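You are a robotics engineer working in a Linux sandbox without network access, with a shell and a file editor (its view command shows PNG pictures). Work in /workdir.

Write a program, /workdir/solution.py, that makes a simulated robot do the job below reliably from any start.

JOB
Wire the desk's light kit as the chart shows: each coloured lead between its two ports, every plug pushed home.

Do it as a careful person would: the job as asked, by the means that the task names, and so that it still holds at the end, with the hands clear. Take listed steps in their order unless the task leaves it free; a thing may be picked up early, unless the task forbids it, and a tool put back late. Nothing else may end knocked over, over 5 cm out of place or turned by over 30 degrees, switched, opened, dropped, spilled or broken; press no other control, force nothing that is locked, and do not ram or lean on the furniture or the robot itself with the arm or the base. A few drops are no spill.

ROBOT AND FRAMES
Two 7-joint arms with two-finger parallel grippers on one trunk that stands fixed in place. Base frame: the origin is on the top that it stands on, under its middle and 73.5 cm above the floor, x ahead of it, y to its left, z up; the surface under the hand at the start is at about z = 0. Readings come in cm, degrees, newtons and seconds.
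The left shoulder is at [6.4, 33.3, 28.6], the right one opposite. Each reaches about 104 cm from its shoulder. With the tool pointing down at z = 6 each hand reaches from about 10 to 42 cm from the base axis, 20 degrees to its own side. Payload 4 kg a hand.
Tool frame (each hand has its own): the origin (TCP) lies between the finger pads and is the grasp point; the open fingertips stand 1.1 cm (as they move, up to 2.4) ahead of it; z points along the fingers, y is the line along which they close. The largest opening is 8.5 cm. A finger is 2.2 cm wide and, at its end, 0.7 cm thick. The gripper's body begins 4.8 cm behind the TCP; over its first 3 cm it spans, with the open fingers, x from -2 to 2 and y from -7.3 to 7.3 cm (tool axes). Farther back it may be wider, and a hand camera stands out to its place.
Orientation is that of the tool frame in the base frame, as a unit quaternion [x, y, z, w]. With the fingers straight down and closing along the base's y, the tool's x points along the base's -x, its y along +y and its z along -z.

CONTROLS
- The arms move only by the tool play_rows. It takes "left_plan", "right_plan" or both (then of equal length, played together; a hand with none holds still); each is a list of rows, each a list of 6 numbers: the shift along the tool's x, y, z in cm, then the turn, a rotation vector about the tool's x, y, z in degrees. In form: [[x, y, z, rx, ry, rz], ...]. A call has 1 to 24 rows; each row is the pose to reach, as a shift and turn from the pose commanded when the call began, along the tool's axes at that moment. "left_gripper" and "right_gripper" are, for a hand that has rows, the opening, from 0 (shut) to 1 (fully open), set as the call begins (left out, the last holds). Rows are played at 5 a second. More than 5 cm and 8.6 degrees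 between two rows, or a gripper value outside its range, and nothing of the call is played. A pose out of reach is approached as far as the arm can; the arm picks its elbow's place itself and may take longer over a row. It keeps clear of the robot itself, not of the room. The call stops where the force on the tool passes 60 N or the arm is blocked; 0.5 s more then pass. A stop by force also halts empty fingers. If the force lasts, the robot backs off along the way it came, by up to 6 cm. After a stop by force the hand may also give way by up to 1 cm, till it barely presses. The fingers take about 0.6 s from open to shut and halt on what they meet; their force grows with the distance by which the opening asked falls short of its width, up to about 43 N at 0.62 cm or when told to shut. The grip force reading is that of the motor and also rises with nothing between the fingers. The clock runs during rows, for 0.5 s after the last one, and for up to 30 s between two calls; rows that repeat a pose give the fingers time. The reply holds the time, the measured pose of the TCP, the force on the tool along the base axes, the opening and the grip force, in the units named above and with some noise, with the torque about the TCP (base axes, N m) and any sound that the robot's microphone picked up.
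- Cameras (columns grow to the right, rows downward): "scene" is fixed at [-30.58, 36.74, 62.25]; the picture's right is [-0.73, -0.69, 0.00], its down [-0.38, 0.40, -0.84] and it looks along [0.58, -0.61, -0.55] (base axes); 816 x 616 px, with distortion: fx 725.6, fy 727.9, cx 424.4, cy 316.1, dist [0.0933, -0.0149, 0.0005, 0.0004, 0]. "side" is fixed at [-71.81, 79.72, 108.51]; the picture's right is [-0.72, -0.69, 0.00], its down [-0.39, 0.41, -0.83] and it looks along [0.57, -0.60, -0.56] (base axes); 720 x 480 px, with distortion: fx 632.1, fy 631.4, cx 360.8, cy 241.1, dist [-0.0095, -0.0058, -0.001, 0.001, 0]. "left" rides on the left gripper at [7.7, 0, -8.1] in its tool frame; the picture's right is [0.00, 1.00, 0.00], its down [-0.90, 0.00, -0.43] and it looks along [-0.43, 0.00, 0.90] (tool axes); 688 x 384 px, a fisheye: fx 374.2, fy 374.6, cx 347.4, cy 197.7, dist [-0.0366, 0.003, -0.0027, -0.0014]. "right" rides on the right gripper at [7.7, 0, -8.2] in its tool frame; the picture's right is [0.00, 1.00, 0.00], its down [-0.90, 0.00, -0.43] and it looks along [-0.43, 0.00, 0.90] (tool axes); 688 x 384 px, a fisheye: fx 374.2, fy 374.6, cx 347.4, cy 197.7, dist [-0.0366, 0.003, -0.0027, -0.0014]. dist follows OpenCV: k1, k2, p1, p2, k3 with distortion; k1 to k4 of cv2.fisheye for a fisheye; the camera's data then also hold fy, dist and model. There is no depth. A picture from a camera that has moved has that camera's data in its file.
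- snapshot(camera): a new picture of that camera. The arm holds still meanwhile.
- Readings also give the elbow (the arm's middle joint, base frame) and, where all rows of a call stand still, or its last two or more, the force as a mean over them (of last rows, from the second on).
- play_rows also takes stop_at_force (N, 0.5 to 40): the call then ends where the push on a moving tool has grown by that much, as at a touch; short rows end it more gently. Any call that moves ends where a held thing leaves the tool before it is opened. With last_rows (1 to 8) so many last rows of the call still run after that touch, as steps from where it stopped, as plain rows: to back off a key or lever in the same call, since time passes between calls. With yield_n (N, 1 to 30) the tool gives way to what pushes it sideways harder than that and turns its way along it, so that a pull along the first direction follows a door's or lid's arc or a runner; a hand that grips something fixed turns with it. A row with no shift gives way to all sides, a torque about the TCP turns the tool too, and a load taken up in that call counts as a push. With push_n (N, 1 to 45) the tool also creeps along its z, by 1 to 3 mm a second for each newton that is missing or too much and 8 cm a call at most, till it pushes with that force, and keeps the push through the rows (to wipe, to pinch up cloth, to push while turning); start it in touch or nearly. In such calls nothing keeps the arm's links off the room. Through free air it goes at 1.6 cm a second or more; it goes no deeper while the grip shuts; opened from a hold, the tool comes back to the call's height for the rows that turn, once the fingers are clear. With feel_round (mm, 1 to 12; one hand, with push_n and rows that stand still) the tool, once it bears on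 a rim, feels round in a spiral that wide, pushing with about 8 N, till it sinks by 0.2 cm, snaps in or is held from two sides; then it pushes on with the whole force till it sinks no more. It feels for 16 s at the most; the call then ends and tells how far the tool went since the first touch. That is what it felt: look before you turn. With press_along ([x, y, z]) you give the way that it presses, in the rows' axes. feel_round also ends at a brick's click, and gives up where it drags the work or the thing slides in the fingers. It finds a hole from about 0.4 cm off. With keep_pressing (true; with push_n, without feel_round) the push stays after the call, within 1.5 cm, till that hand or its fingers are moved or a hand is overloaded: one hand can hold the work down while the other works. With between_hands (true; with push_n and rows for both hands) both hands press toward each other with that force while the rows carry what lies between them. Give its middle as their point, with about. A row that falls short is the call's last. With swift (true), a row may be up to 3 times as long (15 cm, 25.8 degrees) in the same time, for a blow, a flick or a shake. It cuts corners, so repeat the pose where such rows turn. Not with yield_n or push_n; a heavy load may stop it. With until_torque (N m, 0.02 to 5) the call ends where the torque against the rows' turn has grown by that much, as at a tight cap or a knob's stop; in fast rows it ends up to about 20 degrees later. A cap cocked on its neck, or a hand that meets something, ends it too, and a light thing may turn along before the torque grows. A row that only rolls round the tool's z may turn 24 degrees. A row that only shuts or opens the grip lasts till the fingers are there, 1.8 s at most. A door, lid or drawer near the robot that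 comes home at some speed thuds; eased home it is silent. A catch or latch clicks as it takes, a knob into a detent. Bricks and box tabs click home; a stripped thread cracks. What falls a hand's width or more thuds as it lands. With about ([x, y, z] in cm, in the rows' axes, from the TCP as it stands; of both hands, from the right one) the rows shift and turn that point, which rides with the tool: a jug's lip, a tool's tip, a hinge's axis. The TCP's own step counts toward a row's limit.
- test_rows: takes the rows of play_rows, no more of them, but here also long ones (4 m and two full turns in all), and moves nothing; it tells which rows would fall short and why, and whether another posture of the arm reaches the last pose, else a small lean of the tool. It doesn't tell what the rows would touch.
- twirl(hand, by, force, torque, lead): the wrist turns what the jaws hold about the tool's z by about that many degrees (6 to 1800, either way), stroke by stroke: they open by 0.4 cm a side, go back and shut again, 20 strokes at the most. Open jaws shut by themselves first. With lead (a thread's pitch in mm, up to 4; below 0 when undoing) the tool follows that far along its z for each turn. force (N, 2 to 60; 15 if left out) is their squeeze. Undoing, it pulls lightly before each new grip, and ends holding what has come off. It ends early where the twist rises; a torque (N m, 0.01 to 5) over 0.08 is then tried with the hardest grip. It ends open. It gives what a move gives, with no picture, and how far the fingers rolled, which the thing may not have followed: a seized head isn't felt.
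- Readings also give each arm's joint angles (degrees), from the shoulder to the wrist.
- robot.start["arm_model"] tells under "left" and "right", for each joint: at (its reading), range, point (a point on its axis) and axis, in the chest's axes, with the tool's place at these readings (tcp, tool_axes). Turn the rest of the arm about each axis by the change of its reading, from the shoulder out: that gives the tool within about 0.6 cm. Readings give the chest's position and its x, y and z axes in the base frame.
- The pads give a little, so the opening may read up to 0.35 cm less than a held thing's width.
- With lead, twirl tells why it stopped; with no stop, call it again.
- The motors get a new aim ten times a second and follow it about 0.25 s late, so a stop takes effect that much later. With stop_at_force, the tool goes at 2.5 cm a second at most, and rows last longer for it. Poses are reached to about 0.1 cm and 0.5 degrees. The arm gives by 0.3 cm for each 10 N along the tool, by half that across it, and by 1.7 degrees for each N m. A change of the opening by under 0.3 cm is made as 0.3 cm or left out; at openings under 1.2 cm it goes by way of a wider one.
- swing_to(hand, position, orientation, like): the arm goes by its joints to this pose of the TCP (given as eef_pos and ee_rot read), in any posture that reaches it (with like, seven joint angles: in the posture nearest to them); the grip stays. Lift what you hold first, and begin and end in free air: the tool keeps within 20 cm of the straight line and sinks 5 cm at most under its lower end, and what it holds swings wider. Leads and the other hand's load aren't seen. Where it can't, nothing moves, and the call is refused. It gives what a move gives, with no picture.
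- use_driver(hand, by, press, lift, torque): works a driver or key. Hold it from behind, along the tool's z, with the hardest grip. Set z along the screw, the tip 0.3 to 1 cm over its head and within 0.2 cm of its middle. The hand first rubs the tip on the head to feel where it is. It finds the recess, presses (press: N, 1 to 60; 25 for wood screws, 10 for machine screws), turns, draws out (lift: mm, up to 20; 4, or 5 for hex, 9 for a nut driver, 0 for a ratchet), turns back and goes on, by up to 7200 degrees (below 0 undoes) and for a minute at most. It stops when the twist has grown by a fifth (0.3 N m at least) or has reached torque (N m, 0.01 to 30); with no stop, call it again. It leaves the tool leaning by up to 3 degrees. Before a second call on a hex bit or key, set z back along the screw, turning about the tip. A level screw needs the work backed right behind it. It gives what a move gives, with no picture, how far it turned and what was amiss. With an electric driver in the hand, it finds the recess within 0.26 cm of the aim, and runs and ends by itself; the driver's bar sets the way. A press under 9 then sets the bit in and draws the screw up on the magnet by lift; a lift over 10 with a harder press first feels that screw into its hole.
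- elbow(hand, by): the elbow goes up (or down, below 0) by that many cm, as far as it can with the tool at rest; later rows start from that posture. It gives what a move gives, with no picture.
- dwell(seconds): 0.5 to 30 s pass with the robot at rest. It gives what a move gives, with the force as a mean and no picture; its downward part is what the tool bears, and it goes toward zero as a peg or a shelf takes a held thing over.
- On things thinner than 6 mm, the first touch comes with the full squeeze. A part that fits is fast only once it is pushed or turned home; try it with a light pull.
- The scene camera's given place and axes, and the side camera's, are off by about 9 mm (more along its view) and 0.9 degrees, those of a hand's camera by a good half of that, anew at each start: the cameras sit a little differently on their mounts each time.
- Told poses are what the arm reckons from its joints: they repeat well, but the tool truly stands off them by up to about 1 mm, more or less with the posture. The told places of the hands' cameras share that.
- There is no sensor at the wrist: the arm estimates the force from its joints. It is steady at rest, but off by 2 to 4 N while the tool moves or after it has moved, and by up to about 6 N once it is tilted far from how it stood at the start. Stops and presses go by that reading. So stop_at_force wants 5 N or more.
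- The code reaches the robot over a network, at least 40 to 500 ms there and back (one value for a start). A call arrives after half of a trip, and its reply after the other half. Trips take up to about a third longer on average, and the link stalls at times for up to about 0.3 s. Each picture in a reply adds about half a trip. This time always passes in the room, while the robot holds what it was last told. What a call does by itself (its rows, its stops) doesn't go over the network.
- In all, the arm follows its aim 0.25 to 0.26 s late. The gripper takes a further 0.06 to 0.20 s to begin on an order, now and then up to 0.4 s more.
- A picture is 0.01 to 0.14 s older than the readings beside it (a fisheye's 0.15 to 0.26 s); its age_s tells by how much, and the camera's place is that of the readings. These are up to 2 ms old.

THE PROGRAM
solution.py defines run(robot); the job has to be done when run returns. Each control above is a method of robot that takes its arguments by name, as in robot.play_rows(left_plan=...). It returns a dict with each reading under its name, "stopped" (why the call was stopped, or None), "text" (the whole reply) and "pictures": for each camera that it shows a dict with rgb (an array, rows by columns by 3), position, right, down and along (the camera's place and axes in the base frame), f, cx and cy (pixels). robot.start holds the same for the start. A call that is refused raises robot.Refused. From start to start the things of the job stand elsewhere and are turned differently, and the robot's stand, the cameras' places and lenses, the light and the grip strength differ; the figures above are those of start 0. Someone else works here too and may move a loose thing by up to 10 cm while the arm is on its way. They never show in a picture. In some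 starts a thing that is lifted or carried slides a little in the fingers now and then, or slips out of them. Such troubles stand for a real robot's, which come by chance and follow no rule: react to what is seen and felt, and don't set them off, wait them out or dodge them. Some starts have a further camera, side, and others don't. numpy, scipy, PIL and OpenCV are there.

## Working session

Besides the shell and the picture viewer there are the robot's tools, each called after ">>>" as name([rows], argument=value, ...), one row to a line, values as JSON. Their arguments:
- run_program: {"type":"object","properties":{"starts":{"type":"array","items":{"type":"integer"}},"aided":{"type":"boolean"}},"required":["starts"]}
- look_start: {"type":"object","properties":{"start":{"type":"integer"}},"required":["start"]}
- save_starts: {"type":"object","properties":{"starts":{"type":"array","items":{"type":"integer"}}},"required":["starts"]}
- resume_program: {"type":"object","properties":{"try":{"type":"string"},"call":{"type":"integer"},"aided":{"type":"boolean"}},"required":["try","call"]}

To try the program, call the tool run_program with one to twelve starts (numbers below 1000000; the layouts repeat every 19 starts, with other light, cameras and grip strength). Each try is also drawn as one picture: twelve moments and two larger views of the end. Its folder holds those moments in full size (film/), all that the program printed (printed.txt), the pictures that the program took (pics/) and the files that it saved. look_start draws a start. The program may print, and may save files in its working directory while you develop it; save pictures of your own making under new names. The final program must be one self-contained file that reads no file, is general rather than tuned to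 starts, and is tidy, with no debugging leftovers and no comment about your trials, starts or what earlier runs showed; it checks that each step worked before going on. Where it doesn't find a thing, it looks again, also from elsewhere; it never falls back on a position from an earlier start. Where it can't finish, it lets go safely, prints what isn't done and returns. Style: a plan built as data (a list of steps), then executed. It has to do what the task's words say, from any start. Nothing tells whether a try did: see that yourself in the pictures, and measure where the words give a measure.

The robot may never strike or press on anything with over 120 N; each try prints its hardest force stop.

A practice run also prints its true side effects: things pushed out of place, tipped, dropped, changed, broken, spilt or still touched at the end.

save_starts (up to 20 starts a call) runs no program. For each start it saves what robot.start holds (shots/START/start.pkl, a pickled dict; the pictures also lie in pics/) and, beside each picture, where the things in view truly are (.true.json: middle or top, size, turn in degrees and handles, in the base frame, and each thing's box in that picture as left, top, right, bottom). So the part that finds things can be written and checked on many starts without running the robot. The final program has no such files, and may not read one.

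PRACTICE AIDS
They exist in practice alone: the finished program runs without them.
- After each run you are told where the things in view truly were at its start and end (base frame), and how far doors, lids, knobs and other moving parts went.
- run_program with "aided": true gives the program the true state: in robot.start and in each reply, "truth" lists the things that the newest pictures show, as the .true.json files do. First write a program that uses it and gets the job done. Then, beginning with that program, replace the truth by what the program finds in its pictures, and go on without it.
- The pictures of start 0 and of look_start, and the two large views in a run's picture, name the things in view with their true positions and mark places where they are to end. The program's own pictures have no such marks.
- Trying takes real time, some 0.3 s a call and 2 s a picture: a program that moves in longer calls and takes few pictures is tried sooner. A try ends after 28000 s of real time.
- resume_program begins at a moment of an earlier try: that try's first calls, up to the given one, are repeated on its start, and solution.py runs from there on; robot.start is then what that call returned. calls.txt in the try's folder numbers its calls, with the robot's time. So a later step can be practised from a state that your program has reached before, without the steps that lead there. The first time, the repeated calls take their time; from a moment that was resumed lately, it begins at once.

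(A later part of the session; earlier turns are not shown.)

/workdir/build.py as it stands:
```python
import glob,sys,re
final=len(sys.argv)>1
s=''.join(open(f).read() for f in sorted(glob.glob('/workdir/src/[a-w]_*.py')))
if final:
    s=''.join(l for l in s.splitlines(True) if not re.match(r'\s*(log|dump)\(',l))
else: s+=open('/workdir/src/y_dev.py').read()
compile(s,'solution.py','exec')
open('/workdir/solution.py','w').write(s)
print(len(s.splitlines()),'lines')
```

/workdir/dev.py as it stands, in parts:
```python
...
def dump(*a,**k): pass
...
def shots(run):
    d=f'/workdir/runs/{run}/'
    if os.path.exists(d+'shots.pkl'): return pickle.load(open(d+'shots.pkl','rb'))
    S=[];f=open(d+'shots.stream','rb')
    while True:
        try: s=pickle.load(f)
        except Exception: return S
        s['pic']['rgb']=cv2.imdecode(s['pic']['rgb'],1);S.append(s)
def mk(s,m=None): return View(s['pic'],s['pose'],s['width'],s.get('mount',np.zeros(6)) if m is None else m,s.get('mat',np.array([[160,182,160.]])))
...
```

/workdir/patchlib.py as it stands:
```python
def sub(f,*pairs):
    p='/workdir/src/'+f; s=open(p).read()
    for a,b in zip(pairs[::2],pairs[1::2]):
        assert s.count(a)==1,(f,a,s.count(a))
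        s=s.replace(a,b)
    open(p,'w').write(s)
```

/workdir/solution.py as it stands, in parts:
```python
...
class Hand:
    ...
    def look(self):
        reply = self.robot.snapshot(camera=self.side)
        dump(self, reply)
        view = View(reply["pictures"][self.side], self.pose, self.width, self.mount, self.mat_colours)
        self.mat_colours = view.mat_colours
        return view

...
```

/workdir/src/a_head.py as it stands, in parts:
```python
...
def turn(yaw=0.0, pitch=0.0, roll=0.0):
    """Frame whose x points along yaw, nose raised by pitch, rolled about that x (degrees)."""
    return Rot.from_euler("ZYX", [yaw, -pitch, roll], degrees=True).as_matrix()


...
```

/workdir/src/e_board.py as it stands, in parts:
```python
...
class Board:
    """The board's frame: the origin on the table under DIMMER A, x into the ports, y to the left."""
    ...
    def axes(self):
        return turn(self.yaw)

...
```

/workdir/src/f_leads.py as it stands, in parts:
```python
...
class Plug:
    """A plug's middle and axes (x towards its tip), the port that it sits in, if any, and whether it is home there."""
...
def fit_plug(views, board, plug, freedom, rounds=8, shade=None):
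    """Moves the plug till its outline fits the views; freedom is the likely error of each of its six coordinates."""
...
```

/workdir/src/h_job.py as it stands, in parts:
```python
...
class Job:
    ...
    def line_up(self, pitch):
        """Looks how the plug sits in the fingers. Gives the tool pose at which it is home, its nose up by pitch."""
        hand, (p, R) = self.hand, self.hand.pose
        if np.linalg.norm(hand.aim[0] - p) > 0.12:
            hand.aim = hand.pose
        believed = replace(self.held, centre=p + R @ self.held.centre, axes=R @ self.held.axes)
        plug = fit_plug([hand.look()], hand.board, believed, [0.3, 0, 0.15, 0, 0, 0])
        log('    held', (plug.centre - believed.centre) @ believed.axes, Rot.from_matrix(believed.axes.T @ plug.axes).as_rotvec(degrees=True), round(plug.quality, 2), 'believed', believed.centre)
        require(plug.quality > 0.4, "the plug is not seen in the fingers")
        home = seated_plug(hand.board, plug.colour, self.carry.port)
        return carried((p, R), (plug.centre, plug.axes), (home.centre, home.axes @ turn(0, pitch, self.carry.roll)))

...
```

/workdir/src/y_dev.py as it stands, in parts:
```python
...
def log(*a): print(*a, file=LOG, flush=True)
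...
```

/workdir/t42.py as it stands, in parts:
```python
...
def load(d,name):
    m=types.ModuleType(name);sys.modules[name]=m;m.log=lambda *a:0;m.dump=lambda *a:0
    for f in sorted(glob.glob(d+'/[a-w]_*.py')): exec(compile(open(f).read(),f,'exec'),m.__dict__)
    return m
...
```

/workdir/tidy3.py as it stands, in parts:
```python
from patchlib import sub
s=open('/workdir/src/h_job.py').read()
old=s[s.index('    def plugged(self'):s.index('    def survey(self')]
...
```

>>> run_program(starts=[386,387,388,389,390,392,394,398,402,412,415,419])

```text
start 386: the program ran to its end; ended at 618 s after 279 calls; force stops 0; side effects: none; picture: runs/027_start386/film.png
truly, at the start (base frame, cm): black lead middle [27.8, 6.2, 0.3]; black plug middle [30.5, 18.4, 0.6], turned -17.0 degrees; black plug middle [30.6, -5.9, 0.6], turned -163.0 degrees; red lead middle [18.4, 9.3, 0.3]; red plug middle [21.3, 21.4, 0.7], turned -18.0 degrees; red plug middle [20.9, -3.0, 0.7], turned -164.0 degrees; yellow lead middle [15.3, -25.3, 0.3]; yellow plug middle [14.4, -12.9, 0.7], turned 0.0 degrees; yellow plug middle [21.5, -36.2, 0.7], turned -146.0 degrees; blue lead middle [25.9, -25.3, 0.3]; blue plug middle [29.5, -13.3, 0.7], turned -22.0 degrees; blue plug middle [27.7, -37.6, 0.7], turned -167.0 degrees; amber bulb middle [41.5, -51.3, 4.7], turned -90.0 degrees; white bulb middle [33.5, -51.3, 4.7], turned -90.0 degrees; end cap middle [42.5, -57.8, 1.4], turned -90.0 degrees; amber bulb middle [25.5, -51.3, 4.7], turned -90.0 degrees
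truly, at the end (base frame, cm): black lead middle [23.9, 11.6, 2.7]; black plug middle [31.0, 16.0, 3.7], turned -90.0 degrees; black plug middle [30.9, 7.2, 3.6], turned -90.0 degrees; red lead middle [23.9, -2.6, 2.9]; red plug middle [31.0, 1.2, 3.7], turned -90.0 degrees; red plug middle [31.0, -6.5, 3.7], turned -90.0 degrees; yellow lead middle [24.1, -16.5, 2.9]; yellow plug middle [31.0, -11.0, 3.6], turned -90.0 degrees; yellow plug middle [31.0, -22.0, 3.7], turned -90.0 degrees; blue lead middle [24.4, -21.9, 2.8]; blue plug middle [31.0, -15.5, 3.6], turned -90.0 degrees; blue plug middle [31.0, -28.1, 3.7], turned -90.0 degrees; amber bulb middle [25.5, -51.3, 4.7], turned -90.0 degrees; white bulb middle [33.5, -51.3, 4.7], turned -90.0 degrees; white bulb middle [17.5, -51.3, 4.7], turned -90.0 degrees; amber bulb middle [41.5, -51.3, 4.7], turned -90.0 degrees
All four leads are wired as the chart shows, with every plug home.

start 387: the program ran to its end; ended at 680 s after 315 calls; force stops 0; side effects: none; picture: runs/027_start387/film.png
truly, at the start (base frame, cm): black lead middle [26.3, 7.2, 0.3]; black plug middle [29.4, 19.3, 0.6], turned -19.0 degrees; black plug middle [28.8, -5.1, 0.6], turned -164.0 degrees; red lead middle [12.0, 0.1, 0.3]; red plug middle [19.6, 10.0, 0.7], turned -42.0 degrees; red plug middle [9.4, -12.2, 0.7], turned 172.0 degrees; yellow lead middle [14.4, -17.2, 0.3]; yellow plug middle [17.9, -5.2, 0.7], turned -21.0 degrees; yellow plug middle [16.3, -29.5, 0.7], turned -167.0 degrees; blue lead middle [25.2, -25.0, 0.3]; blue plug middle [25.5, -12.6, 0.7], turned -6.0 degrees; blue plug middle [30.3, -36.5, 0.7], turned -152.0 degrees; amber bulb middle [41.5, -51.3, 4.7], turned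 -90.0 degrees; white bulb middle [33.5, -51.3, 4.7], turned -90.0 degrees; amber bulb middle [25.5, -51.3, 4.7], turned -90.0 degrees; bulb holder middle [29.5, -51.3, 1.3], turned -90.0 degrees
truly, at the end (base frame, cm): black lead middle [23.9, 11.6, 2.9]; black plug middle [31.0, 16.0, 3.7], turned -90.0 degrees; black plug middle [31.0, 7.2, 3.7], turned -90.0 degrees; red lead middle [23.9, -2.6, 2.8]; red plug middle [31.0, 1.2, 3.7], turned -90.0 degrees; red plug middle [31.0, -6.5, 3.6], turned -90.0 degrees; yellow lead middle [24.1, -16.5, 2.9]; yellow plug middle [31.0, -11.0, 3.7], turned -90.0 degrees; yellow plug middle [31.0, -22.0, 3.6], turned -90.0 degrees; blue lead middle [24.4, -21.8, 2.8]; blue plug middle [31.0, -15.5, 3.7], turned -90.0 degrees; blue plug middle [31.0, -28.1, 3.7], turned -90.0 degrees; amber bulb middle [25.5, -51.3, 4.7], turned -90.0 degrees; white bulb middle [33.5, -51.3, 4.7], turned -90.0 degrees; white bulb middle [17.5, -51.3, 4.7], turned -90.0 degrees; amber bulb middle [41.5, -51.3, 4.7], turned -90.0 degrees
All four leads are wired as the chart shows, with every plug home.

start 388: the program ran to its end; ended at 598 s after 284 calls; force stops 0; side effects: none; picture: runs/027_start388/film.png
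truly, at the start (base frame, cm): black lead middle [27.5, -8.2, 0.3]; black plug middle [30.1, 3.9, 0.6], turned -17.0 degrees; black plug middle [30.4, -20.4, 0.6], turned -162.0 degrees; red lead middle [11.8, -13.7, 0.3]; red plug middle [16.7, -2.2, 0.7], turned -27.0 degrees; red plug middle [12.4, -26.2, 0.7], turned -173.0 degrees; yellow lead middle [14.5, -31.5, 0.3]; yellow plug middle [19.5, -20.1, 0.7], turned -28.0 degrees; yellow plug middle [15.0, -44.0, 0.7], turned -173.0 degrees; blue lead middle [24.8, -40.7, 0.3]; blue plug middle [26.5, -28.3, 0.7], turned -12.0 degrees; blue plug middle [28.7, -52.5, 0.7], turned -158.0 degrees; amber bulb middle [41.5, -66.3, 4.7], turned -90.0 degrees; white bulb middle [33.5, -66.3, 4.7], turned -90.0 degrees; end cap middle [42.5, -72.8, 1.4], turned -90.0 degrees; amber bulb middle [25.5, -66.3, 4.7], turned -90.0 degrees
truly, at the end (base frame, cm): black lead middle [23.9, -3.4, 3.0]; black plug middle [31.0, 1.0, 3.7], turned -90.0 degrees; black plug middle [31.0, -7.8, 3.7], turned -90.0 degrees; red lead middle [23.9, -17.3, 2.8]; red plug middle [31.0, -13.8, 3.7], turned -90.0 degrees; red plug middle [31.0, -21.5, 3.7], turned -90.0 degrees; yellow lead middle [24.1, -31.4, 3.1]; yellow plug middle [31.0, -26.0, 3.7], turned -90.0 degrees; yellow plug middle [31.0, -37.0, 3.7], turned -90.0 degrees; blue lead middle [24.4, -36.8, 2.9]; blue plug middle [31.0, -30.5, 3.7], turned -90.0 degrees; blue plug middle [31.0, -43.1, 3.7], turned -90.0 degrees; amber bulb middle [25.5, -66.3, 4.7], turned -90.0 degrees; white bulb middle [33.5, -66.3, 4.7], turned -90.0 degrees; white bulb middle [17.5, -66.3, 4.7], turned -90.0 degrees; castor holder middle [29.8, 61.7, 1.7], turned -90.0 degrees
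All four leads are wired as the chart shows, with every plug home.

start 389: the program ran to its end; ended at 576 s after 281 calls; force stops 0; side effects: none; picture: runs/027_start389/film.png
truly, at the start (base frame, cm): black lead middle [26.5, 5.6, 0.3]; black plug middle [28.5, 17.9, 0.6], turned -14.0 degrees; black plug middle [30.0, -6.4, 0.6], turned -159.0 degrees; red lead middle [12.4, -1.4, 0.3]; red plug middle [13.6, 11.0, 0.7], turned -10.0 degrees; red plug middle [16.5, -13.2, 0.7], turned -157.0 degrees; yellow lead middle [12.5, -16.1, 0.4]; yellow plug middle [14.8, -3.9, 0.7], turned -16.0 degrees; yellow plug middle [15.8, -28.1, 0.7], turned -160.0 degrees; blue lead middle [26.0, -25.0, 0.3]; blue plug middle [29.4, -13.0, 0.7], turned -20.0 degrees; blue plug middle [28.1, -37.3, 0.7], turned -166.0 degrees; amber bulb middle [41.5, -51.3, 4.7], turned -90.0 degrees; white bulb middle [33.5, -51.3, 4.7], turned -90.0 degrees; amber bulb middle [25.5, -51.3, 4.7], turned -90.0 degrees; end cap middle [42.5, -57.8, 1.4], turned -90.0 degrees
truly, at the end (base frame, cm): black lead middle [23.9, 11.6, 3.0]; black plug middle [31.0, 16.0, 3.7], turned -90.0 degrees; black plug middle [31.0, 7.2, 3.7], turned -90.0 degrees; red lead middle [23.9, -2.6, 3.0]; red plug middle [31.0, 1.2, 3.7], turned -90.0 degrees; red plug middle [31.0, -6.5, 3.7], turned -90.0 degrees; yellow lead middle [24.1, -16.5, 3.2]; yellow plug middle [31.0, -11.0, 3.7], turned -90.0 degrees; yellow plug middle [31.0, -22.0, 3.7], turned -90.0 degrees; blue lead middle [24.4, -21.8, 2.9]; blue plug middle [31.0, -15.5, 3.7], turned -90.0 degrees; blue plug middle [31.0, -28.1, 3.7], turned -90.0 degrees; amber bulb middle [25.5, -51.3, 4.7], turned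 -90.0 degrees; white bulb middle [33.5, -51.3, 4.7], turned -90.0 degrees; white bulb middle [17.5, -51.3, 4.7], turned -90.0 degrees; amber bulb middle [41.5, -51.3, 4.7], turned -90.0 degrees
All four leads are wired as the chart shows, with every plug home.

start 390: the program ran to its end; ended at 631 s after 280 calls; force stops 0; side effects: none; picture: runs/027_start390/film.png
truly, at the start (base frame, cm): black lead middle [12.2, 0.8, 0.3]; black plug middle [13.8, 13.2, 0.6], turned -10.0 degrees; black plug middle [15.9, -11.1, 0.7], turned -158.0 degrees; red lead middle [18.4, 6.2, 0.3]; red plug middle [18.1, 18.7, 0.7], turned -3.0 degrees; red plug middle [24.0, -4.9, 0.7], turned -149.0 degrees; yellow lead middle [14.2, -15.3, 0.3]; yellow plug middle [17.9, -3.4, 0.7], turned -22.0 degrees; yellow plug middle [15.9, -27.7, 0.7], turned -168.0 degrees; blue lead middle [22.8, -26.0, 0.3]; blue plug middle [26.1, -13.9, 0.7], turned -20.0 degrees; blue plug middle [24.9, -38.3, 0.7], turned -166.0 degrees; amber bulb middle [41.5, -51.3, 4.7], turned -90.0 degrees; white bulb middle [33.5, -51.3, 4.7], turned -90.0 degrees; amber bulb middle [25.5, -51.3, 4.7], turned -90.0 degrees; bulb holder middle [29.5, -51.3, 1.3], turned -90.0 degrees
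truly, at the end (base frame, cm): black lead middle [23.9, 11.3, 2.9]; black plug middle [30.9, 16.0, 3.7], turned -88.0 degrees; black plug middle [31.0, 7.2, 3.7], turned -90.0 degrees; red lead middle [23.9, -2.7, 3.0]; red plug middle [31.0, 1.2, 3.7], turned -90.0 degrees; red plug middle [31.0, -6.5, 3.7], turned -90.0 degrees; yellow lead middle [24.1, -16.1, 3.0]; yellow plug middle [31.0, -11.0, 3.7], turned -90.0 degrees; yellow plug middle [31.0, -22.0, 3.7], turned -90.0 degrees; blue lead middle [24.4, -21.8, 2.8]; blue plug middle [31.0, -15.5, 3.7], turned -90.0 degrees; blue plug middle [31.0, -28.1, 3.7], turned -90.0 degrees; amber bulb middle [25.5, -51.3, 4.7], turned -90.0 degrees; white bulb middle [33.5, -51.3, 4.7], turned -90.0 degrees; white bulb middle [17.5, -51.3, 4.7], turned -90.0 degrees; amber bulb middle [41.5, -51.3, 4.7], turned -90.0 degrees
All four leads are wired as the chart shows, with every plug home.

start 392: the program ran to its end; ended at 703 s after 325 calls; force stops 0; side effects: none; picture: runs/027_start392/film.png
truly, at the start (base frame, cm): black lead middle [25.0, -13.2, 0.3]; black plug middle [27.8, -1.0, 0.6], turned -17.0 degrees; black plug middle [27.8, -25.4, 0.6], turned -163.0 degrees; red lead middle [18.5, -10.5, 0.3]; red plug middle [23.4, 1.0, 0.7], turned -27.0 degrees; red plug middle [19.1, -23.0, 0.7], turned -173.0 degrees; yellow lead middle [17.5, -45.0, 0.3]; yellow plug middle [19.6, -32.7, 0.7], turned -14.0 degrees; yellow plug middle [20.9, -57.0, 0.7], turned -160.0 degrees; blue lead middle [24.6, -46.1, 0.3]; blue plug middle [29.5, -34.6, 0.7], turned -27.0 degrees; blue plug middle [25.2, -58.6, 0.7], turned -173.0 degrees; white bulb middle [33.5, -71.3, 4.7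], turned -90.0 degrees; castor socket middle [33.0, 5.0, 2.0], turned -90.0 degrees; castor socket middle [37.6, 9.4, 2.0], turned -90.0 degrees; amber bulb middle [25.5, -71.3, 4.7], turned -90.0 degrees
truly, at the end (base frame, cm): black lead middle [23.9, -8.4, 3.0]; black plug middle [31.0, -4.0, 3.7], turned -90.0 degrees; black plug middle [31.0, -12.8, 3.7], turned -90.0 degrees; red lead middle [23.9, -22.3, 2.9]; red plug middle [31.0, -18.8, 3.7], turned -90.0 degrees; red plug middle [31.0, -26.5, 3.7], turned -90.0 degrees; yellow lead middle [24.1, -36.5, 3.0]; yellow plug middle [31.0, -31.0, 3.7], turned -90.0 degrees; yellow plug middle [31.0, -42.0, 3.7], turned -90.0 degrees; blue lead middle [24.5, -42.3, 2.7]; blue plug middle [31.0, -35.5, 3.7], turned -90.0 degrees; blue plug middle [31.0, -48.1, 3.7], turned -90.0 degrees; amber bulb middle [25.5, -71.3, 4.7], turned -90.0 degrees; castor holder middle [29.8, 56.7, 1.7], turned -90.0 degrees; white bulb middle [33.5, -71.3, 4.7], turned -90.0 degrees; white bulb middle [17.5, -71.3, 4.7], turned -90.0 degrees
All four leads are wired as the chart shows, with every plug home.

start 394: the program ran to its end; ended at 540 s after 256 calls; force stops 0; side effects: none; picture: runs/027_start394/film.png
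truly, at the start (base frame, cm): black lead middle [26.9, 1.7, 0.3]; black plug middle [29.7, 13.8, 0.6], turned -17.0 degrees; black plug middle [29.6, -10.5, 0.6], turned -163.0 degrees; red lead middle [10.8, -6.0, 0.3]; red plug middle [16.2, 5.3, 0.7], turned -30.0 degrees; red plug middle [10.8, -18.5, 0.7], turned -176.0 degrees; yellow lead middle [13.5, -20.5, 0.3]; yellow plug middle [15.4, -8.2, 0.7], turned -13.0 degrees; yellow plug middle [17.1, -32.5, 0.7], turned -159.0 degrees; blue lead middle [25.0, -29.0, 0.3]; blue plug middle [29.5, -17.3, 0.7], turned -26.0 degrees; blue plug middle [25.9, -41.4, 0.7], turned -171.0 degrees; white bulb middle [33.5, -56.3, 4.7], turned -90.0 degrees; amber bulb middle [41.5, -56.3, 4.7], turned -90.0 degrees; amber bulb middle [25.5, -56.3, 4.7], turned -90.0 degrees; white bulb middle [17.5, -56.3, 4.7], turned -90.0 degrees
truly, at the end (base frame, cm): black lead middle [23.9, 6.6, 3.0]; black plug middle [31.0, 11.0, 3.7], turned -90.0 degrees; black plug middle [31.0, 2.2, 3.7], turned -90.0 degrees; red lead middle [23.9, -7.6, 3.0]; red plug middle [31.0, -3.8, 3.7], turned -90.0 degrees; red plug middle [31.0, -11.5, 3.7], turned -90.0 degrees; yellow lead middle [24.1, -21.3, 3.0]; yellow plug middle [31.0, -16.0, 3.7], turned -90.0 degrees; yellow plug middle [31.0, -27.0, 3.7], turned -90.0 degrees; blue lead middle [24.4, -26.9, 2.8]; blue plug middle [31.0, -20.5, 3.7], turned -90.0 degrees; blue plug middle [31.0, -33.1, 3.7], turned -90.0 degrees; amber bulb middle [25.5, -56.3, 4.7], turned -90.0 degrees; white bulb middle [33.5, -56.3, 4.7], turned -90.0 degrees; white bulb middle [17.5, -56.3, 4.7], turned -90.0 degrees; amber bulb middle [41.5, -56.3, 4.7], turned -90.0 degrees
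All four leads are wired as the chart shows, with every plug home.

start 398: the program ran to its end; ended at 776 s after 358 calls; force stops 0; side effects: none; picture: runs/027_start398/film.png
truly, at the start (base frame, cm): black lead middle [26.5, -3.4, 0.3]; black plug middle [28.5, 8.9, 0.6], turned -14.0 degrees; black plug middle [30.1, -15.4, 0.6], turned -159.0 degrees; red lead middle [15.7, -3.6, 0.3]; red plug middle [21.4, 7.5, 0.7], turned -32.0 degrees; red plug middle [15.3, -16.1, 0.7], turned -177.0 degrees; yellow lead middle [17.3, -32.0, 0.3]; yellow plug middle [22.2, -20.5, 0.7], turned -28.0 degrees; yellow plug middle [17.8, -44.5, 0.7], turned -173.0 degrees; blue lead middle [24.6, -35.0, 0.3]; blue plug middle [28.5, -23.2, 0.7], turned -23.0 degrees; blue plug middle [26.1, -47.4, 0.7], turned -169.0 degrees; amber bulb middle [41.5, -61.3, 4.7], turned -90.0 degrees; white bulb middle [33.5, -61.3, 4.7], turned -90.0 degrees; amber bulb middle [25.5, -61.3, 4.7], turned -90.0 degrees; bulb holder middle [29.5, -61.3, 1.3], turned -90.0 degrees
truly, at the end (base frame, cm): black lead middle [23.9, 1.6, 3.0]; black plug middle [31.0, 6.0, 3.7], turned -90.0 degrees; black plug middle [31.0, -2.8, 3.7], turned -90.0 degrees; red lead middle [23.9, -12.6, 3.0]; red plug middle [31.0, -8.8, 3.7], turned -90.0 degrees; red plug middle [31.0, -16.5, 3.7], turned -90.0 degrees; yellow lead middle [24.1, -26.2, 3.2]; yellow plug middle [31.0, -21.0, 3.7], turned -91.0 degrees; yellow plug middle [31.0, -32.0, 3.8], turned -90.0 degrees; blue lead middle [24.4, -31.9, 2.9]; blue plug middle [31.0, -25.5, 3.7], turned -90.0 degrees; blue plug middle [31.0, -38.1, 3.7], turned -90.0 degrees; amber bulb middle [25.5, -61.3, 4.7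], turned -90.0 degrees; white bulb middle [33.5, -61.3, 4.7], turned -90.0 degrees; white bulb middle [17.5, -61.3, 4.7], turned -90.0 degrees; amber bulb middle [41.5, -61.3, 4.7], turned -90.0 degrees
All four leads are wired as the chart shows, with every plug home.

start 402: the program ran to its end; ended at 565 s after 261 calls; force stops 0; side effects: none; picture: runs/027_start402/film.png
truly, at the start (base frame, cm): black lead middle [13.3, -5.2, 0.3]; black plug middle [14.6, 7.2, 0.6], turned -10.0 degrees; black plug middle [17.5, -16.9, 0.6], turned -156.0 degrees; red lead middle [18.7, 8.3, 0.3]; red plug middle [20.1, 20.7, 0.7], turned -11.0 degrees; red plug middle [22.6, -3.5, 0.7], turned -157.0 degrees; yellow lead middle [11.8, -18.1, 0.4]; yellow plug middle [15.9, -6.3, 0.7], turned -24.0 degrees; yellow plug middle [13.3, -30.5, 0.7], turned -169.0 degrees; blue lead middle [26.1, -25.0, 0.3]; blue plug middle [30.1, -13.2, 0.7], turned -23.0 degrees; blue plug middle [27.6, -37.4, 0.7], turned -169.0 degrees; amber bulb middle [41.5, -51.3, 4.7], turned -90.0 degrees; white bulb middle [33.5, -51.3, 4.7], turned -90.0 degrees; amber bulb middle [25.5, -51.3, 4.7], turned -90.0 degrees; bulb holder middle [29.5, -51.3, 1.3], turned -90.0 degrees
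truly, at the end (base frame, cm): black lead middle [23.9, 11.6, 2.8]; black plug middle [31.0, 16.0, 3.6], turned -90.0 degrees; black plug middle [31.0, 7.2, 3.7], turned -90.0 degrees; red lead middle [23.9, -2.6, 2.9]; red plug middle [31.0, 1.2, 3.6], turned -90.0 degrees; red plug middle [31.0, -6.5, 3.7], turned -90.0 degrees; yellow lead middle [24.1, -16.2, 3.2]; yellow plug middle [31.0, -11.0, 3.7], turned -90.0 degrees; yellow plug middle [31.0, -22.0, 3.8], turned -90.0 degrees; blue lead middle [24.4, -21.9, 2.9]; blue plug middle [31.0, -15.5, 3.7], turned -90.0 degrees; blue plug middle [31.0, -28.1, 3.7], turned -90.0 degrees; amber bulb middle [25.5, -51.3, 4.7], turned -90.0 degrees; white bulb middle [33.5, -51.3, 4.7], turned -90.0 degrees; white bulb middle [17.5, -51.3, 4.7], turned -90.0 degrees; amber bulb middle [41.5, -51.3, 4.7], turned -90.0 degrees
All four leads are wired as the chart shows, with every plug home.

start 412: the program ran to its end; ended at 522 s after 250 calls; force stops 0; side effects: none; picture: runs/027_start412/film.png
truly, at the start (base frame, cm): black lead middle [15.0, -2.2, 1.0]; black plug middle [17.3, 10.0, 0.6], turned -15.0 degrees; black plug middle [18.0, -14.3, 0.6], turned -161.0 degrees; red lead middle [18.3, 5.2, 0.3]; red plug middle [20.4, 17.7, 0.7], turned -15.0 degrees; red plug middle [21.2, -6.7, 0.7], turned -161.0 degrees; yellow lead middle [14.8, -17.8, 0.3]; yellow plug middle [14.9, -5.3, 0.7], turned -5.0 degrees; yellow plug middle [20.1, -29.2, 0.7], turned -151.0 degrees; blue lead middle [25.4, -22.5, 0.3]; blue plug middle [30.1, -10.9, 0.7], turned -27.0 degrees; blue plug middle [26.2, -35.0, 0.7], turned -172.0 degrees; amber bulb middle [41.5, -51.3, 4.7],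 turned -90.0 degrees; white bulb middle [33.5, -51.3, 4.7], turned -90.0 degrees; amber bulb middle [25.5, -51.3, 4.7], turned -90.0 degrees; bulb holder middle [29.5, -51.3, 1.3], turned -90.0 degrees
truly, at the end (base frame, cm): black lead middle [23.9, 11.7, 3.8]; black plug middle [31.0, 16.0, 3.7], turned -90.0 degrees; black plug middle [31.0, 7.2, 3.7], turned -90.0 degrees; red lead middle [24.0, -3.5, 3.0]; red plug middle [31.0, 1.2, 3.7], turned -90.0 degrees; red plug middle [31.0, -6.5, 3.7], turned -90.0 degrees; yellow lead middle [24.1, -16.5, 3.0]; yellow plug middle [31.0, -11.0, 3.7], turned -90.0 degrees; yellow plug middle [31.0, -22.0, 3.7], turned -90.0 degrees; blue lead middle [24.4, -21.9, 2.9]; blue plug middle [31.0, -15.5, 3.7], turned -89.0 degrees; blue plug middle [31.0, -28.1, 3.7], turned -90.0 degrees; amber bulb middle [25.5, -51.3, 4.7], turned -90.0 degrees; white bulb middle [33.5, -51.3, 4.7], turned -90.0 degrees; white bulb middle [17.5, -51.3, 4.7], turned -90.0 degrees; amber bulb middle [41.5, -51.3, 4.7], turned -90.0 degrees
All four leads are wired as the chart shows, with every plug home.

start 415: the program ran to its end; ended at 590 s after 263 calls; force stops 0; side effects: none; picture: runs/027_start415/film.png
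truly, at the start (base frame, cm): black lead middle [14.4, 2.3, 0.3]; black plug middle [15.3, 14.7, 0.6], turned -9.0 degrees; black plug middle [18.9, -9.4, 0.6], turned -156.0 degrees; red lead middle [10.7, -3.3, 0.5]; red plug middle [18.2, 6.6, 0.7], turned -43.0 degrees; red plug middle [8.4, -15.5, 0.7], turned 173.0 degrees; yellow lead middle [13.2, -22.4, 0.3]; yellow plug middle [12.9, -9.9, 0.7], turned -3.0 degrees; yellow plug middle [18.7, -33.6, 0.7], turned -149.0 degrees; blue lead middle [24.7, -25.3, 0.3]; blue plug middle [25.5, -12.8, 0.7], turned -8.0 degrees; blue plug middle [29.4, -36.9, 0.7], turned -154.0 degrees; amber bulb middle [41.5, -51.3, 4.7], turned -90.0 degrees; white bulb middle [33.5, -51.3, 4.7], turned -90.0 degrees; amber bulb middle [25.5, -51.3, 4.7], turned -90.0 degrees; end cap middle [42.5, -57.8, 1.4], turned -90.0 degrees
truly, at the end (base frame, cm): black lead middle [23.9, 11.6, 3.1]; black plug middle [31.0, 16.0, 3.7], turned -90.0 degrees; black plug middle [31.0, 7.2, 3.7], turned -90.0 degrees; red lead middle [23.9, -2.3, 3.0]; red plug middle [31.0, 1.2, 3.7], turned -90.0 degrees; red plug middle [31.0, -6.5, 3.7], turned -90.0 degrees; yellow lead middle [24.1, -16.5, 2.9]; yellow plug middle [31.0, -11.0, 3.6], turned -90.0 degrees; yellow plug middle [31.0, -22.0, 3.7], turned -90.0 degrees; blue lead middle [24.4, -21.8, 2.8]; blue plug middle [31.0, -15.5, 3.7], turned -90.0 degrees; blue plug middle [31.0, -28.1, 3.7], turned -90.0 degrees; amber bulb middle [25.5, -51.3, 4.7], turned -90.0 degrees; white bulb middle [33.5, -51.3, 4.7], turned -90.0 degrees; white bulb middle [17.5, -51.3, 4.7], turned -90.0 degrees; amber bulb middle [41.5, -51.3, 4.7], turned -90.0 degrees
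All four leads are wired as the chart shows, with every plug home.

start 419: the program ran to its end; ended at 689 s after 319 calls; force stops 0; side effects: none; picture: runs/027_start419/film.png
truly, at the start (base frame, cm): black lead middle [13.1, -7.1, 0.3]; black plug middle [14.0, 5.4, 0.6], turned -9.0 degrees; black plug middle [17.6, -18.7, 0.6], turned -154.0 degrees; red lead middle [15.7, 3.5, 0.3]; red plug middle [19.4, 15.6, 0.7], turned -22.0 degrees; red plug middle [17.2, -8.6, 0.7], turned -168.0 degrees; yellow lead middle [27.4, -17.5, 0.3]; yellow plug middle [30.0, -5.3, 0.7], turned -16.0 degrees; yellow plug middle [30.3, -29.7, 0.7], turned -162.0 degrees; blue lead middle [25.9, -26.1, 0.4]; blue plug middle [28.1, -13.7, 0.7], turned -13.0 degrees; blue plug middle [29.0, -38.2, 0.7], turned -161.0 degrees; amber bulb middle [41.5, -51.3, 4.7], turned -90.0 degrees; white bulb middle [33.5, -51.3, 4.7], turned -90.0 degrees; amber bulb middle [25.5, -51.3, 4.7], turned -90.0 degrees; bulb holder middle [29.5, -51.3, 1.3], turned -90.0 degrees
truly, at the end (base frame, cm): black lead middle [23.9, 11.4, 3.0]; black plug middle [31.0, 16.0, 3.7], turned -90.0 degrees; black plug middle [31.0, 7.2, 3.7], turned -90.0 degrees; red lead middle [24.0, -3.1, 3.0]; red plug middle [31.0, 1.2, 3.7], turned -90.0 degrees; red plug middle [31.0, -6.5, 3.7], turned -90.0 degrees; yellow lead middle [24.1, -16.5, 3.0]; yellow plug middle [31.0, -11.0, 3.7], turned -90.0 degrees; yellow plug middle [31.0, -22.0, 3.7], turned -90.0 degrees; blue lead middle [24.4, -21.7, 2.8]; blue plug middle [31.0, -15.5, 3.7], turned -89.0 degrees; blue plug middle [31.0, -28.1, 3.7], turned -90.0 degrees; amber bulb middle [25.5, -51.3, 4.7],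 turned -90.0 degrees; white bulb middle [33.5, -51.3, 4.7], turned -90.0 degrees; white bulb middle [17.5, -51.3, 4.7], turned -90.0 degrees; amber bulb middle [41.5, -51.3, 4.7], turned -90.0 degrees
All four leads are wired as the chart shows, with every plug home.
```

```bash
cd /workdir && python sm.py 027 | grep -E '==|!!|NOCLICK|\|f|tilt|held' | sed 's/ NOCLICK/X/g' | cut -c1-200; for s in "386 POWER USB" "390 PAD"; do set -- $s; n=$1; shift; echo "--- $n"; grep adjust runs/027_start$n/log.txt | cut -c150-; awk -v p="CARRY black $*" 'index($0,p){f=1} f{print; n++} n>28{exit}' runs/027_start$n/log.txt | grep -vE 'swing|step|SHOT' | cut -c1-200; grep "port $*" runs/027_start$n/log.txt | tail -3; tail -14 runs/027_start$n/log.txt | grep port; done
```

```text
== 027_start386
 bla POWER USB l 25,-6,-75 R o3.1 |held x-0.23 z-0.11 p0.0 q0.96 |t0.95 |f-0.24 |p0.02(-0.07,-0.32)
== 027_start387
 bla SHIFT>20,7 l 22,-3,-83 F~ o2.5 |tilt -17.4 q0.94
== 027_start388
 yel SPOT l 18,-40,-97 R o2.8 r-10 |held x-0.08 z-0.04 p0.0 q0.83 |t0.69 |p-0.05
== 027_start389
== 027_start390
 bla PAD r 14,13,81 R o3.1 |held x-0.25 z-0.13 p0.0 q0.97 |t0.79 |f-0.12 |p0.04
== 027_start392
 bla POWER USB l 24,-21,-63 R o3.1 |tilt 4.2 q0.95 |t0.4 |p-0.11
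== 027_start394
 bla POWER USB l 24,-5,-64 R o3.1 |held x-0.11 z-0.03 p0.0 q0.79 |t0.42 |p-0.02
 yel SPOT l 18,-32,-96 F~ o2.8 r-18 |held x0.15 z0.05 p0.0 q0.65 |t0.49 |p-0.27
== 027_start398
 yel SPOT l 11,-22,-135 R~ o2.8 r-10 |tilt -9.0 q0.96 |t0.63 |p-0.1
== 027_start402
 yel SPOT l 15,-26,-108 F~ o2.8 |held x0.13 z0.05 p0.0 q0.67 |t0.44 |p-0.28
== 027_start412
== 027_start415
== 027_start419
 blu DIMMER B l 20,-6,49 R o2.8 |aim 0.01,-0.15,3.3 q0.97 |tilt -12.5 q0.99 |t0.57 |p0.11
--- 386
(4), np.int64(3)]] [3, 4, 8, 7, 5, 3, 3, 4, 7, 8, 4, 3] 0.21576347083457553 (array([ 0.24,  0.11, -0.21, -0.23, -0.17, -0.38]), array([ 32.38, -11.01,   0.03])) (array([ 0.15,  0.87, -0.15, -0.23, -0.06,  0.24]), array([ 32.44, -11.01,   0.03])) 0.03623556140259741
CARRY black POWER USB left [24.68 -6.28  0.6 ] -75 grasp [24.6  -5.99  2.45] [ 0.  0. -1.] REV goal [30.59  7.24  5.55] None 0.3 3.1 0 [ 42.  35. -32. 105.  24.  48. -12.]
      play left 3 3.0999999999999996 [ 24.43 -24.01  27.21] [ 24.42 -23.98  27.24] F [-0.4, -0.8, -1.4] w 3.1 None  401.6
    aim [-0.04  0.04  0.  ] -0.8 0.99
      play left 2 None [24.57 -5.95  8.45] [24.54 -5.95  8.44] F [1.1, -1.0, -2.5] w 3.1 None  407.5
      play left 17 None [24.57 -5.95  2.45] [24.6  -5.92  2.43] F [-0.3, -1.6, -1.1] w 3.1 None  411.7
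      play left 3 0 [24.57 -5.95  2.45] [24.6  -5.92  2.42] F [-0.2, -1.6, -1.0] w 1.73 None  413.4
      play left 24 None [25.52 -0.77  8.15] [25.56 -0.76  8.21] F [0.1, -1.8, -1.1] w 1.69 None  419.0
      play left 18 None [26.99  7.24  8.15] [26.99  7.31  8.09] F [0.1, -1.5, -1.0] w 1.69 None  423.4
    held [-0.23  0.   -0.11] [0. 0. 0.] 0.96 believed [27.31  7.31  6.27]
      play left 8 None [29.2   7.24  5.63] [29.18  7.24  5.62] F [-2.1, -0.5, -1.2] w 1.69 None  426.2
      play left 13 None [32.    7.24  5.63] [29.85  7.24  5.56] F [-1.7, -0.6, -1.5] w 1.69 None stopped in row 8 (left hand): the force on the tool changed by as much as was asked; the commanded pose
    touch 0.95 [-0.95  0.   -0.07]
      play left 5 None [29.85  7.24  5.56] [31.04  7.15  5.57] F [-1.1, 0.0, -1.7] w 1.69 snap stopped in row 5 (left hand): it sank and bears again, or is held from two sides; the commanded pose is n
    felt -0.24 [ 0.24 -0.09 -0.06]
      play left 9 None [32.1   7.15  5.57] [30.78  7.17  5.31] F [-22.0, -3.5, -2.1] w 1.69 None  439.4
    pushed 0.02 [-0.02 -0.07 -0.32] True
      play left 1 None [30.78  7.15  5.57] [30.72  7.19  5.27] F [-1.5, -0.1, -10.2] w 1.69 None  440.4
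      play left 3 3.0999999999999996 [30.78  7.15  5.57] [30.72  7.18  5.28] F [0.6, 0.9, -1.1] w 3.1 None  442.8
      play left 4 None [30.78  7.15 10.57] [30.79  7.16 10.56] F [-0.4, -2.2, -2.1] w 3.1 None  444.3
   port POWER USB 0.87 0.09 True
   port POWER USB 0.89 0.09 True
   port POWER USB 0.82 0.11 True
   port PAD 0.73 -0.0 True
   port POWER USB 0.82 0.11 True
   port POWER 12 V 0.92 -0.0 True
   port DIMMER IN 0.92 -0.03 True
   port DIMMER A 0.94 0.01 True
   port SPOT 0.93 0.01 True
   port DIMMER B 0.96 0.01 True
   port STRIP 0.96 -0.01 True
--- 390
(5), np.int64(3)]] [3, 5, 8, 7, 5, 3, 3, 5, 8, 8, 5, 3] 0.20038562296701712 (array([ 0.14,  0.41,  0.28,  0.42,  0.05, -0.11]), array([ 32.48, -11.03,  -0.  ])) (array([ 0.68, -0.31, -1.47, -0.11,  0.09,  0.32]), array([ 32.56, -10.92,  -0.  ])) 0.023117705367574494
CARRY black PAD right [13.63 13.44  0.6 ] 81 grasp [13.59 13.14  2.45] [ 0.  0. -1.] REV goal [30.78 16.08  5.55] None 0.8 3.1 0 [85. 34.  6. 98. -5. 48.  5.]
      play right 3 3.0999999999999996 [ 26.   -55.01  36.  ] [ 26.05 -55.    35.97] F [0.2, 0.3, 0.4] w 3.16 None  257.6
      play right 4 None [13.59 13.14 11.45] [13.6  13.14 11.4 ] F [0.1, -0.6, 0.2] w 3.16 None  263.4
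    aim [ 0.2  -0.04  0.  ] -0.8 0.99
      play right 2 None [13.79 13.11  8.45] [13.72 13.07  8.41] F [0.0, 0.5, 0.4] w 3.16 None  265.3
      play right 16 None [13.79 13.11  2.45] [13.73 13.09  2.42] F [-0.1, -0.5, 0.2] w 3.16 None  269.3
      play right 3 0 [13.79 13.11  2.45] [13.72 13.11  2.52] F [-1.3, -0.7, 2.0] w 1.68 None  271.1
      play right 24 None [19.05 14.28  8.15] [19.05 14.29  8.12] F [0.1, -1.1, -0.7] w 1.68 None  276.6
      play right 18 None [27.18 16.08  8.15] [27.18 16.12  8.15] F [-1.0, -0.4, -0.7] w 1.71 None  281.0
    held [-0.25  0.   -0.13] [0. 0. 0.] 0.97 believed [27.48 16.12  6.23]
      play right 8 None [29.42 16.08  5.75] [29.4  16.08  5.78] F [-0.1, -0.3, 0.2] w 1.71 None  283.8
      play right 13 None [32.22 16.08  5.75] [30.23 16.04  5.57] F [-3.5, 0.3, -1.4] w 1.71 None stopped in row 9 (right hand): the force on the tool changed by as much as was asked; the commanded pos
    touch 0.79 [-0.79 -0.04 -0.18]
      play right 5 None [30.23 16.04  5.57] [31.14 16.04  5.8 ] F [-2.2, -1.0, -1.7] w 1.68 snap stopped in row 5 (right hand): it sank and bears again, or is held from two sides; the commanded pose i
    felt -0.12 [ 0.12 -0.04  0.05]
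      play right 9 None [32.32 16.04  5.8 ] [30.98 16.05  5.63] F [-17.6, -2.2, 2.6] w 1.68 None  298.8
    pushed 0.04 [-0.04 -0.03 -0.12] True
      play right 1 None [30.98 16.04  5.8 ] [30.89 16.02  5.6 ] F [-1.8, 1.1, -5.5] w 1.68 None  299.8
   port PAD 0.77 0.02 True
   port PAD 0.79 0.01 True
   port PAD 0.8 0.02 True
   port PAD 0.8 0.02 True
   port POWER USB 0.87 -0.03 True
   port POWER 12 V 0.99 -0.07 True
   port DIMMER IN 0.99 -0.06 True
   port DIMMER A 0.98 -0.07 True
   port SPOT 0.97 -0.02 True
   port DIMMER B 0.98 -0.03 True
   port STRIP 0.99 -0.04 True
```

```bash
cd /workdir && cat > t67.py <<'EOF'
import re,glob,numpy as np
rows=[]
for d in sorted(glob.glob('runs/0[12]*')):
    if d[5:8] not in ('014','015','016','017','019','021','023','024','027'): continue
    txt=open(d+'/log.txt').read()
    for c in txt.split('CARRY ')[1:]:
        h=re.search(r'held \[(.*?)\] \[(.*?)\] (\S+)',c)
        ev=re.findall(r'(touch|felt|pushed) (\S+) \[(.*?)\] ?(\w*)',c)
        if not h or not ev: continue
        m=re.search(r'tilt (\S+) \[(.*?)\] (\S+)',c)
        if m and abs(float(m[1]))>=5: continue
        x,_,z=map(float,h[1].split());shot=re.search(r'SHOT (\d+) line_up',c)[1]
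        rows.append((c.split()[0],'REV' in c[:200],x,z,float(h[3]),float(ev[0][1]),float(ev[0][2].split()[2]),float(ev[-1][1]),float(ev[-1][2].split()[2]),any(e[0]=='felt' for e in ev),d[5:],shot))
for col in ('black','red','yellow','blue'):
  for rev in (True,False):
    a=np.array([r[2:10] for r in rows if r[0]==col and r[1]==rev],float);ok=a[:,7]==0
    print(col,'REV' if rev else 'FWD',len(a),'felt',int(a[:,7].sum()),'x %.2f+-%.2f z %.2f+-%.2f'%(a[:,0].mean(),a[:,0].std(),a[:,1].mean(),a[:,1].std()),'| touch z %.2f+-%.2f slope %.2f'%(a[ok,4].mean(),a[ok,4].std(),np.polyfit(a[ok,1],a[ok,4],1)[0]),'| end short %.2f+-%.2f slope on x %.2f'%(a[ok,5].mean(),a[ok,5].std(),np.polyfit(a[ok,0],a[ok,5],1)[0]))
print('felt or outliers')
for r in rows:
    if r[9] or abs(r[2])>0.25 or abs(r[3])>0.15: print(r)
EOF
python t67.py
```

```text
black REV 185 felt 6 x -0.08+-0.07 z -0.03+-0.05 | touch z -0.02+-0.05 slope 0.93 | end short -0.04+-0.07 slope on x -0.55Traceback (most recent call last):
  File "/workdir/t67.py", line 16, in <module>
    a=np.array([r[2:10] for r in rows if r[0]==col and r[1]==rev],float);ok=a[:,7]==0
                                                                            ~^^^^^
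IndexError: too many indices for array: array is 1-dimensional, but 2 were indexed
```

```bash
cd /workdir && sed -i 's/,float);ok=a\[:,7\]==0/,float)\n    if len(a)<3: continue\n    ok=a[:,7]==0/' t67.py && python t67.py
```

```text
black REV 185 felt 6 x -0.08+-0.07 z -0.03+-0.05 | touch z -0.02+-0.05 slope 0.93 | end short -0.04+-0.07 slope on x -0.55
red REV 192 felt 3 x -0.04+-0.05 z -0.06+-0.02 | touch z -0.03+-0.04 slope 0.85 | end short -0.03+-0.04 slope on x -0.25
red FWD 20 felt 0 x 0.07+-0.06 z 0.02+-0.02 | touch z 0.04+-0.04 slope 1.53 | end short -0.16+-0.06 slope on x -0.29
yellow REV 196 felt 3 x -0.04+-0.07 z -0.06+-0.02 | touch z -0.03+-0.03 slope 0.71 | end short -0.02+-0.05 slope on x -0.12
yellow FWD 16 felt 0 x 0.07+-0.06 z 0.02+-0.02 | touch z 0.06+-0.03 slope 1.21 | end short -0.17+-0.08 slope on x -0.94
blue REV 197 felt 5 x -0.04+-0.04 z -0.06+-0.02 | touch z -0.03+-0.03 slope 0.84 | end short -0.03+-0.05 slope on x -0.28
blue FWD 8 felt 0 x 0.05+-0.05 z 0.01+-0.01 | touch z 0.04+-0.02 slope -0.12 | end short -0.09+-0.04 slope on x 0.60
felt or outliers
('yellow', True, 0.26, -0.02, 0.66, 0.54, -0.01, 0.03, 0.0, False, '014_start119', '54')
('yellow', True, 0.32, -0.01, 0.65, 0.35, 0.01, -0.16, -0.0, False, '014_start119', '58')
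('yellow', True, 0.13, -0.05, 0.61, 0.76, -0.02, 0.18, -0.13, True, '014_start119', '62')
('yellow', True, 0.36, -0.04, 0.67, 0.45, -0.0, -0.11, -0.0, False, '014_start119', '66')
('yellow', True, -0.13, -0.1, 0.9, 0.99, -0.2, -0.03, -0.18, True, '015_start126', '27')
('red', True, -0.04, -0.1, 0.98, 0.93, -0.1, -0.07, -0.01, True, '015_start126', '35')
('blue', True, -0.05, -0.07, 0.99, 0.82, -0.03, -0.01, 0.1, True, '017_start134', '46')
('red', True, -0.06, -0.1, 0.98, 0.94, -0.11, -0.2, -0.01, True, '017_start139', '46')
('black', True, -0.14, -0.07, 0.98, 0.9, -0.05, -0.14, 0.06, True, '019_start302', '52')
('blue', True, 0.02, -0.07, 0.98, 0.94, -0.08, -0.14, 0.07, True, '019_start321', '16')
('red', True, -0.09, -0.08, 0.98, 1.0, -0.16, -0.17, 0.1, True, '019_start321', '53')
('black', True, -0.04, -0.05, 0.98, 1.07, -0.05, 0.04, 0.09, True, '021_start352', '28')
('yellow', True, -0.07, -0.11, 0.94, 0.93, -0.05, -0.07, 0.03, True, '021_start352', '36')
('black', True, -0.34, -0.07, 0.96, 0.62, -0.1, 0.19, -0.08, False, '023_start363', '31')
('blue', True, -0.15, -0.06, 0.97, 0.79, -0.04, 0.02, 0.0, True, '023_start373', '23')
('blue', True, -0.04, -0.04, 0.98, 0.75, -0.08, -0.04, -0.03, True, '024_start391', '16')
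('black', True, -0.33, -0.08, 0.95, 0.48, -0.07, 0.05, -0.07, False, '024_start395', '23')
('black', True, -0.23, -0.13, 0.93, 0.93, -0.01, -0.02, -0.19, True, '024_start396', '47')
('blue', True, -0.11, -0.05, 0.99, 0.78, -0.05, -0.01, -0.03, True, '024_start397', '16')
('black', True, -0.03, 0.07, 0.98, 0.91, 0.06, -0.07, 0.11, True, '024_start400', '16')
('black', True, -0.23, -0.11, 0.96, 0.95, -0.07, 0.02, -0.32, True, '027_start386', '38')
('black', True, -0.25, -0.13, 0.97, 0.79, -0.18, 0.04, -0.12, True, '027_start390', '28')
```

```bash
cd /workdir && cat > t68.py <<'EOF'
from dev import *
import re
part=int(sys.argv[1]);rows=[]
for d in sorted(glob.glob('runs/0[12]*'))[part::2]:
    if d[5:8] not in ('019','021','023','024','027'): continue
    txt=open(d+'/log.txt').read();S=shots(d[5:])
    for c in txt.split('CARRY ')[1:]:
        h=re.search(r'held \[(.*?)\] \[(.*?)\] (\S+) believed \[(.*?)\]',c)
        ev=re.findall(r'(touch|felt|pushed) (\S+) \[(.*?)\] ?(\w*)',c)
        if not h or not ev: continue
        m=re.search(r'tilt (\S+) \[(.*?)\] (\S+)',c)
        if m and abs(float(m[1]))>=5: continue
        roll=float(re.search(r' (\S+) \[[^\[]*$',c.splitlines()[0])[1])
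        s=S[int(re.search(r'SHOT (\d+) line_up',c)[1])];v=mk(s);B=Board(*s['board']);col=c.split()[0]
        bel=Plug(col,np.array(h[4].split(),float),B.axes@turn(roll=roll))
        out=[]
        for fr,sh in (([0.3,0,0.15,0,0,0],None),([0.3,0,0,0,0,0],None)):
            f=fit_plug([v],B,bel,fr,shade=sh);out+=[*((f.centre-bel.centre)@bel.axes)[::2],f.quality]
        x,_,z=map(float,h[1].split())
        rows.append((col,'REV' in c[:200],x,z,float(ev[0][1]),float(ev[-1][1]),any(e[0]=='felt' for e in ev) or len(ev)>2,*out,d[5:]))
pickle.dump(rows,open(f'held_{part}.pkl','wb'))
EOF
(python t68.py 0 & python t68.py 1; wait); cat > t69.py <<'EOF'
import pickle,numpy as np
R=sum([pickle.load(open(f'/workdir/held_{p}.pkl','rb')) for p in (0,1)],[])
f=lambda a:'%.2f+-%.3f [%.2f %.2f]'%(a.mean(),a.std(),a.min(),a.max())
for col in ('black','other'):
  for rev in (True,False):
    a=np.array([r[2:13] for r in R if (r[0]=='black')==(col=='black') and r[1]==rev],float)
    if len(a)<3: continue
    x,z,t,e,felt,fx,fz,fq,gx,gz,gq=a.T;ok=felt==0
    print(col,rev,len(a),'replay diff',abs(fx-x).max().round(2),'minq',fq.min().round(2),gq.min().round(2))
    for name,xx in (('free',x),('zfixed',gx),('none',0*x)): print('   ',name,'touch',f((t+x-xx)[ok]),'end',f((e+x-xx)[ok]),'felt touches',np.round((t+x-xx)[~ok],2))
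EOF
python t69.py
```

```text
black True 111 replay diff 0.06 minq 0.8 0.8
    free touch 0.46+-0.088 [0.14 0.67] end -0.04+-0.072 [-0.23 0.19] felt touches [0.9  1.07 0.93 0.91 0.95 0.79]
    zfixed touch 0.44+-0.087 [0.10 0.66] end -0.05+-0.064 [-0.23 0.15] felt touches [0.85 1.03 0.88 0.96 0.9  0.72]
    none touch 0.37+-0.094 [0.02 0.60] end -0.12+-0.066 [-0.28 0.09] felt touches [0.76 1.03 0.7  0.88 0.72 0.54]
other True 321 replay diff 0.06 minq 0.83 0.83
    free touch 0.47+-0.073 [0.03 0.73] end -0.03+-0.044 [-0.16 0.11] felt touches [0.94 1.   0.75 0.78 0.93 0.79]
    zfixed touch 0.44+-0.074 [0.01 0.70] end -0.06+-0.042 [-0.18 0.07] felt touches [0.93 0.95 0.74 0.76 0.91 0.74]
    none touch 0.43+-0.076 [0.03 0.69] end -0.07+-0.056 [-0.24 0.11] felt touches [0.96 0.91 0.71 0.67 0.86 0.64]
other False 23 replay diff 0.02 minq 0.65 0.66
    free touch 0.39+-0.087 [0.20 0.64] end -0.16+-0.079 [-0.28 -0.04] felt touches [0.55]
    zfixed touch 0.37+-0.088 [0.19 0.63] end -0.18+-0.092 [-0.34 -0.05] felt touches [0.57]
    none touch 0.47+-0.088 [0.32 0.65] end -0.08+-0.072 [-0.20 0.03] felt touches [0.48]
```

```bash
cd /workdir && python - <<'EOF'
from patchlib import sub
sub('h_job.py',
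'''        plug = fit_plug([hand.look()], hand.board, believed, [0.3, 0, 0.15, 0, 0, 0])
''','''        views = [hand.look()]
        plug = fit_plug(views, hand.board, believed, [0.3, 0, 0.15, 0, 0, 0])
        # Unless the plug has plainly slid up or down, the grasp tells its height better than one picture does.
        if abs(plug.centre[2] - believed.centre[2]) < 0.2:
            plug = fit_plug(views, hand.board, believed, [0.3, 0, 0, 0, 0, 0])
''')
EOF
python build.py && rm -rf old/src_028 && cp -r src old/src_028 && cp solution.py old/solution_028.py
```

```text
1675 lines
```

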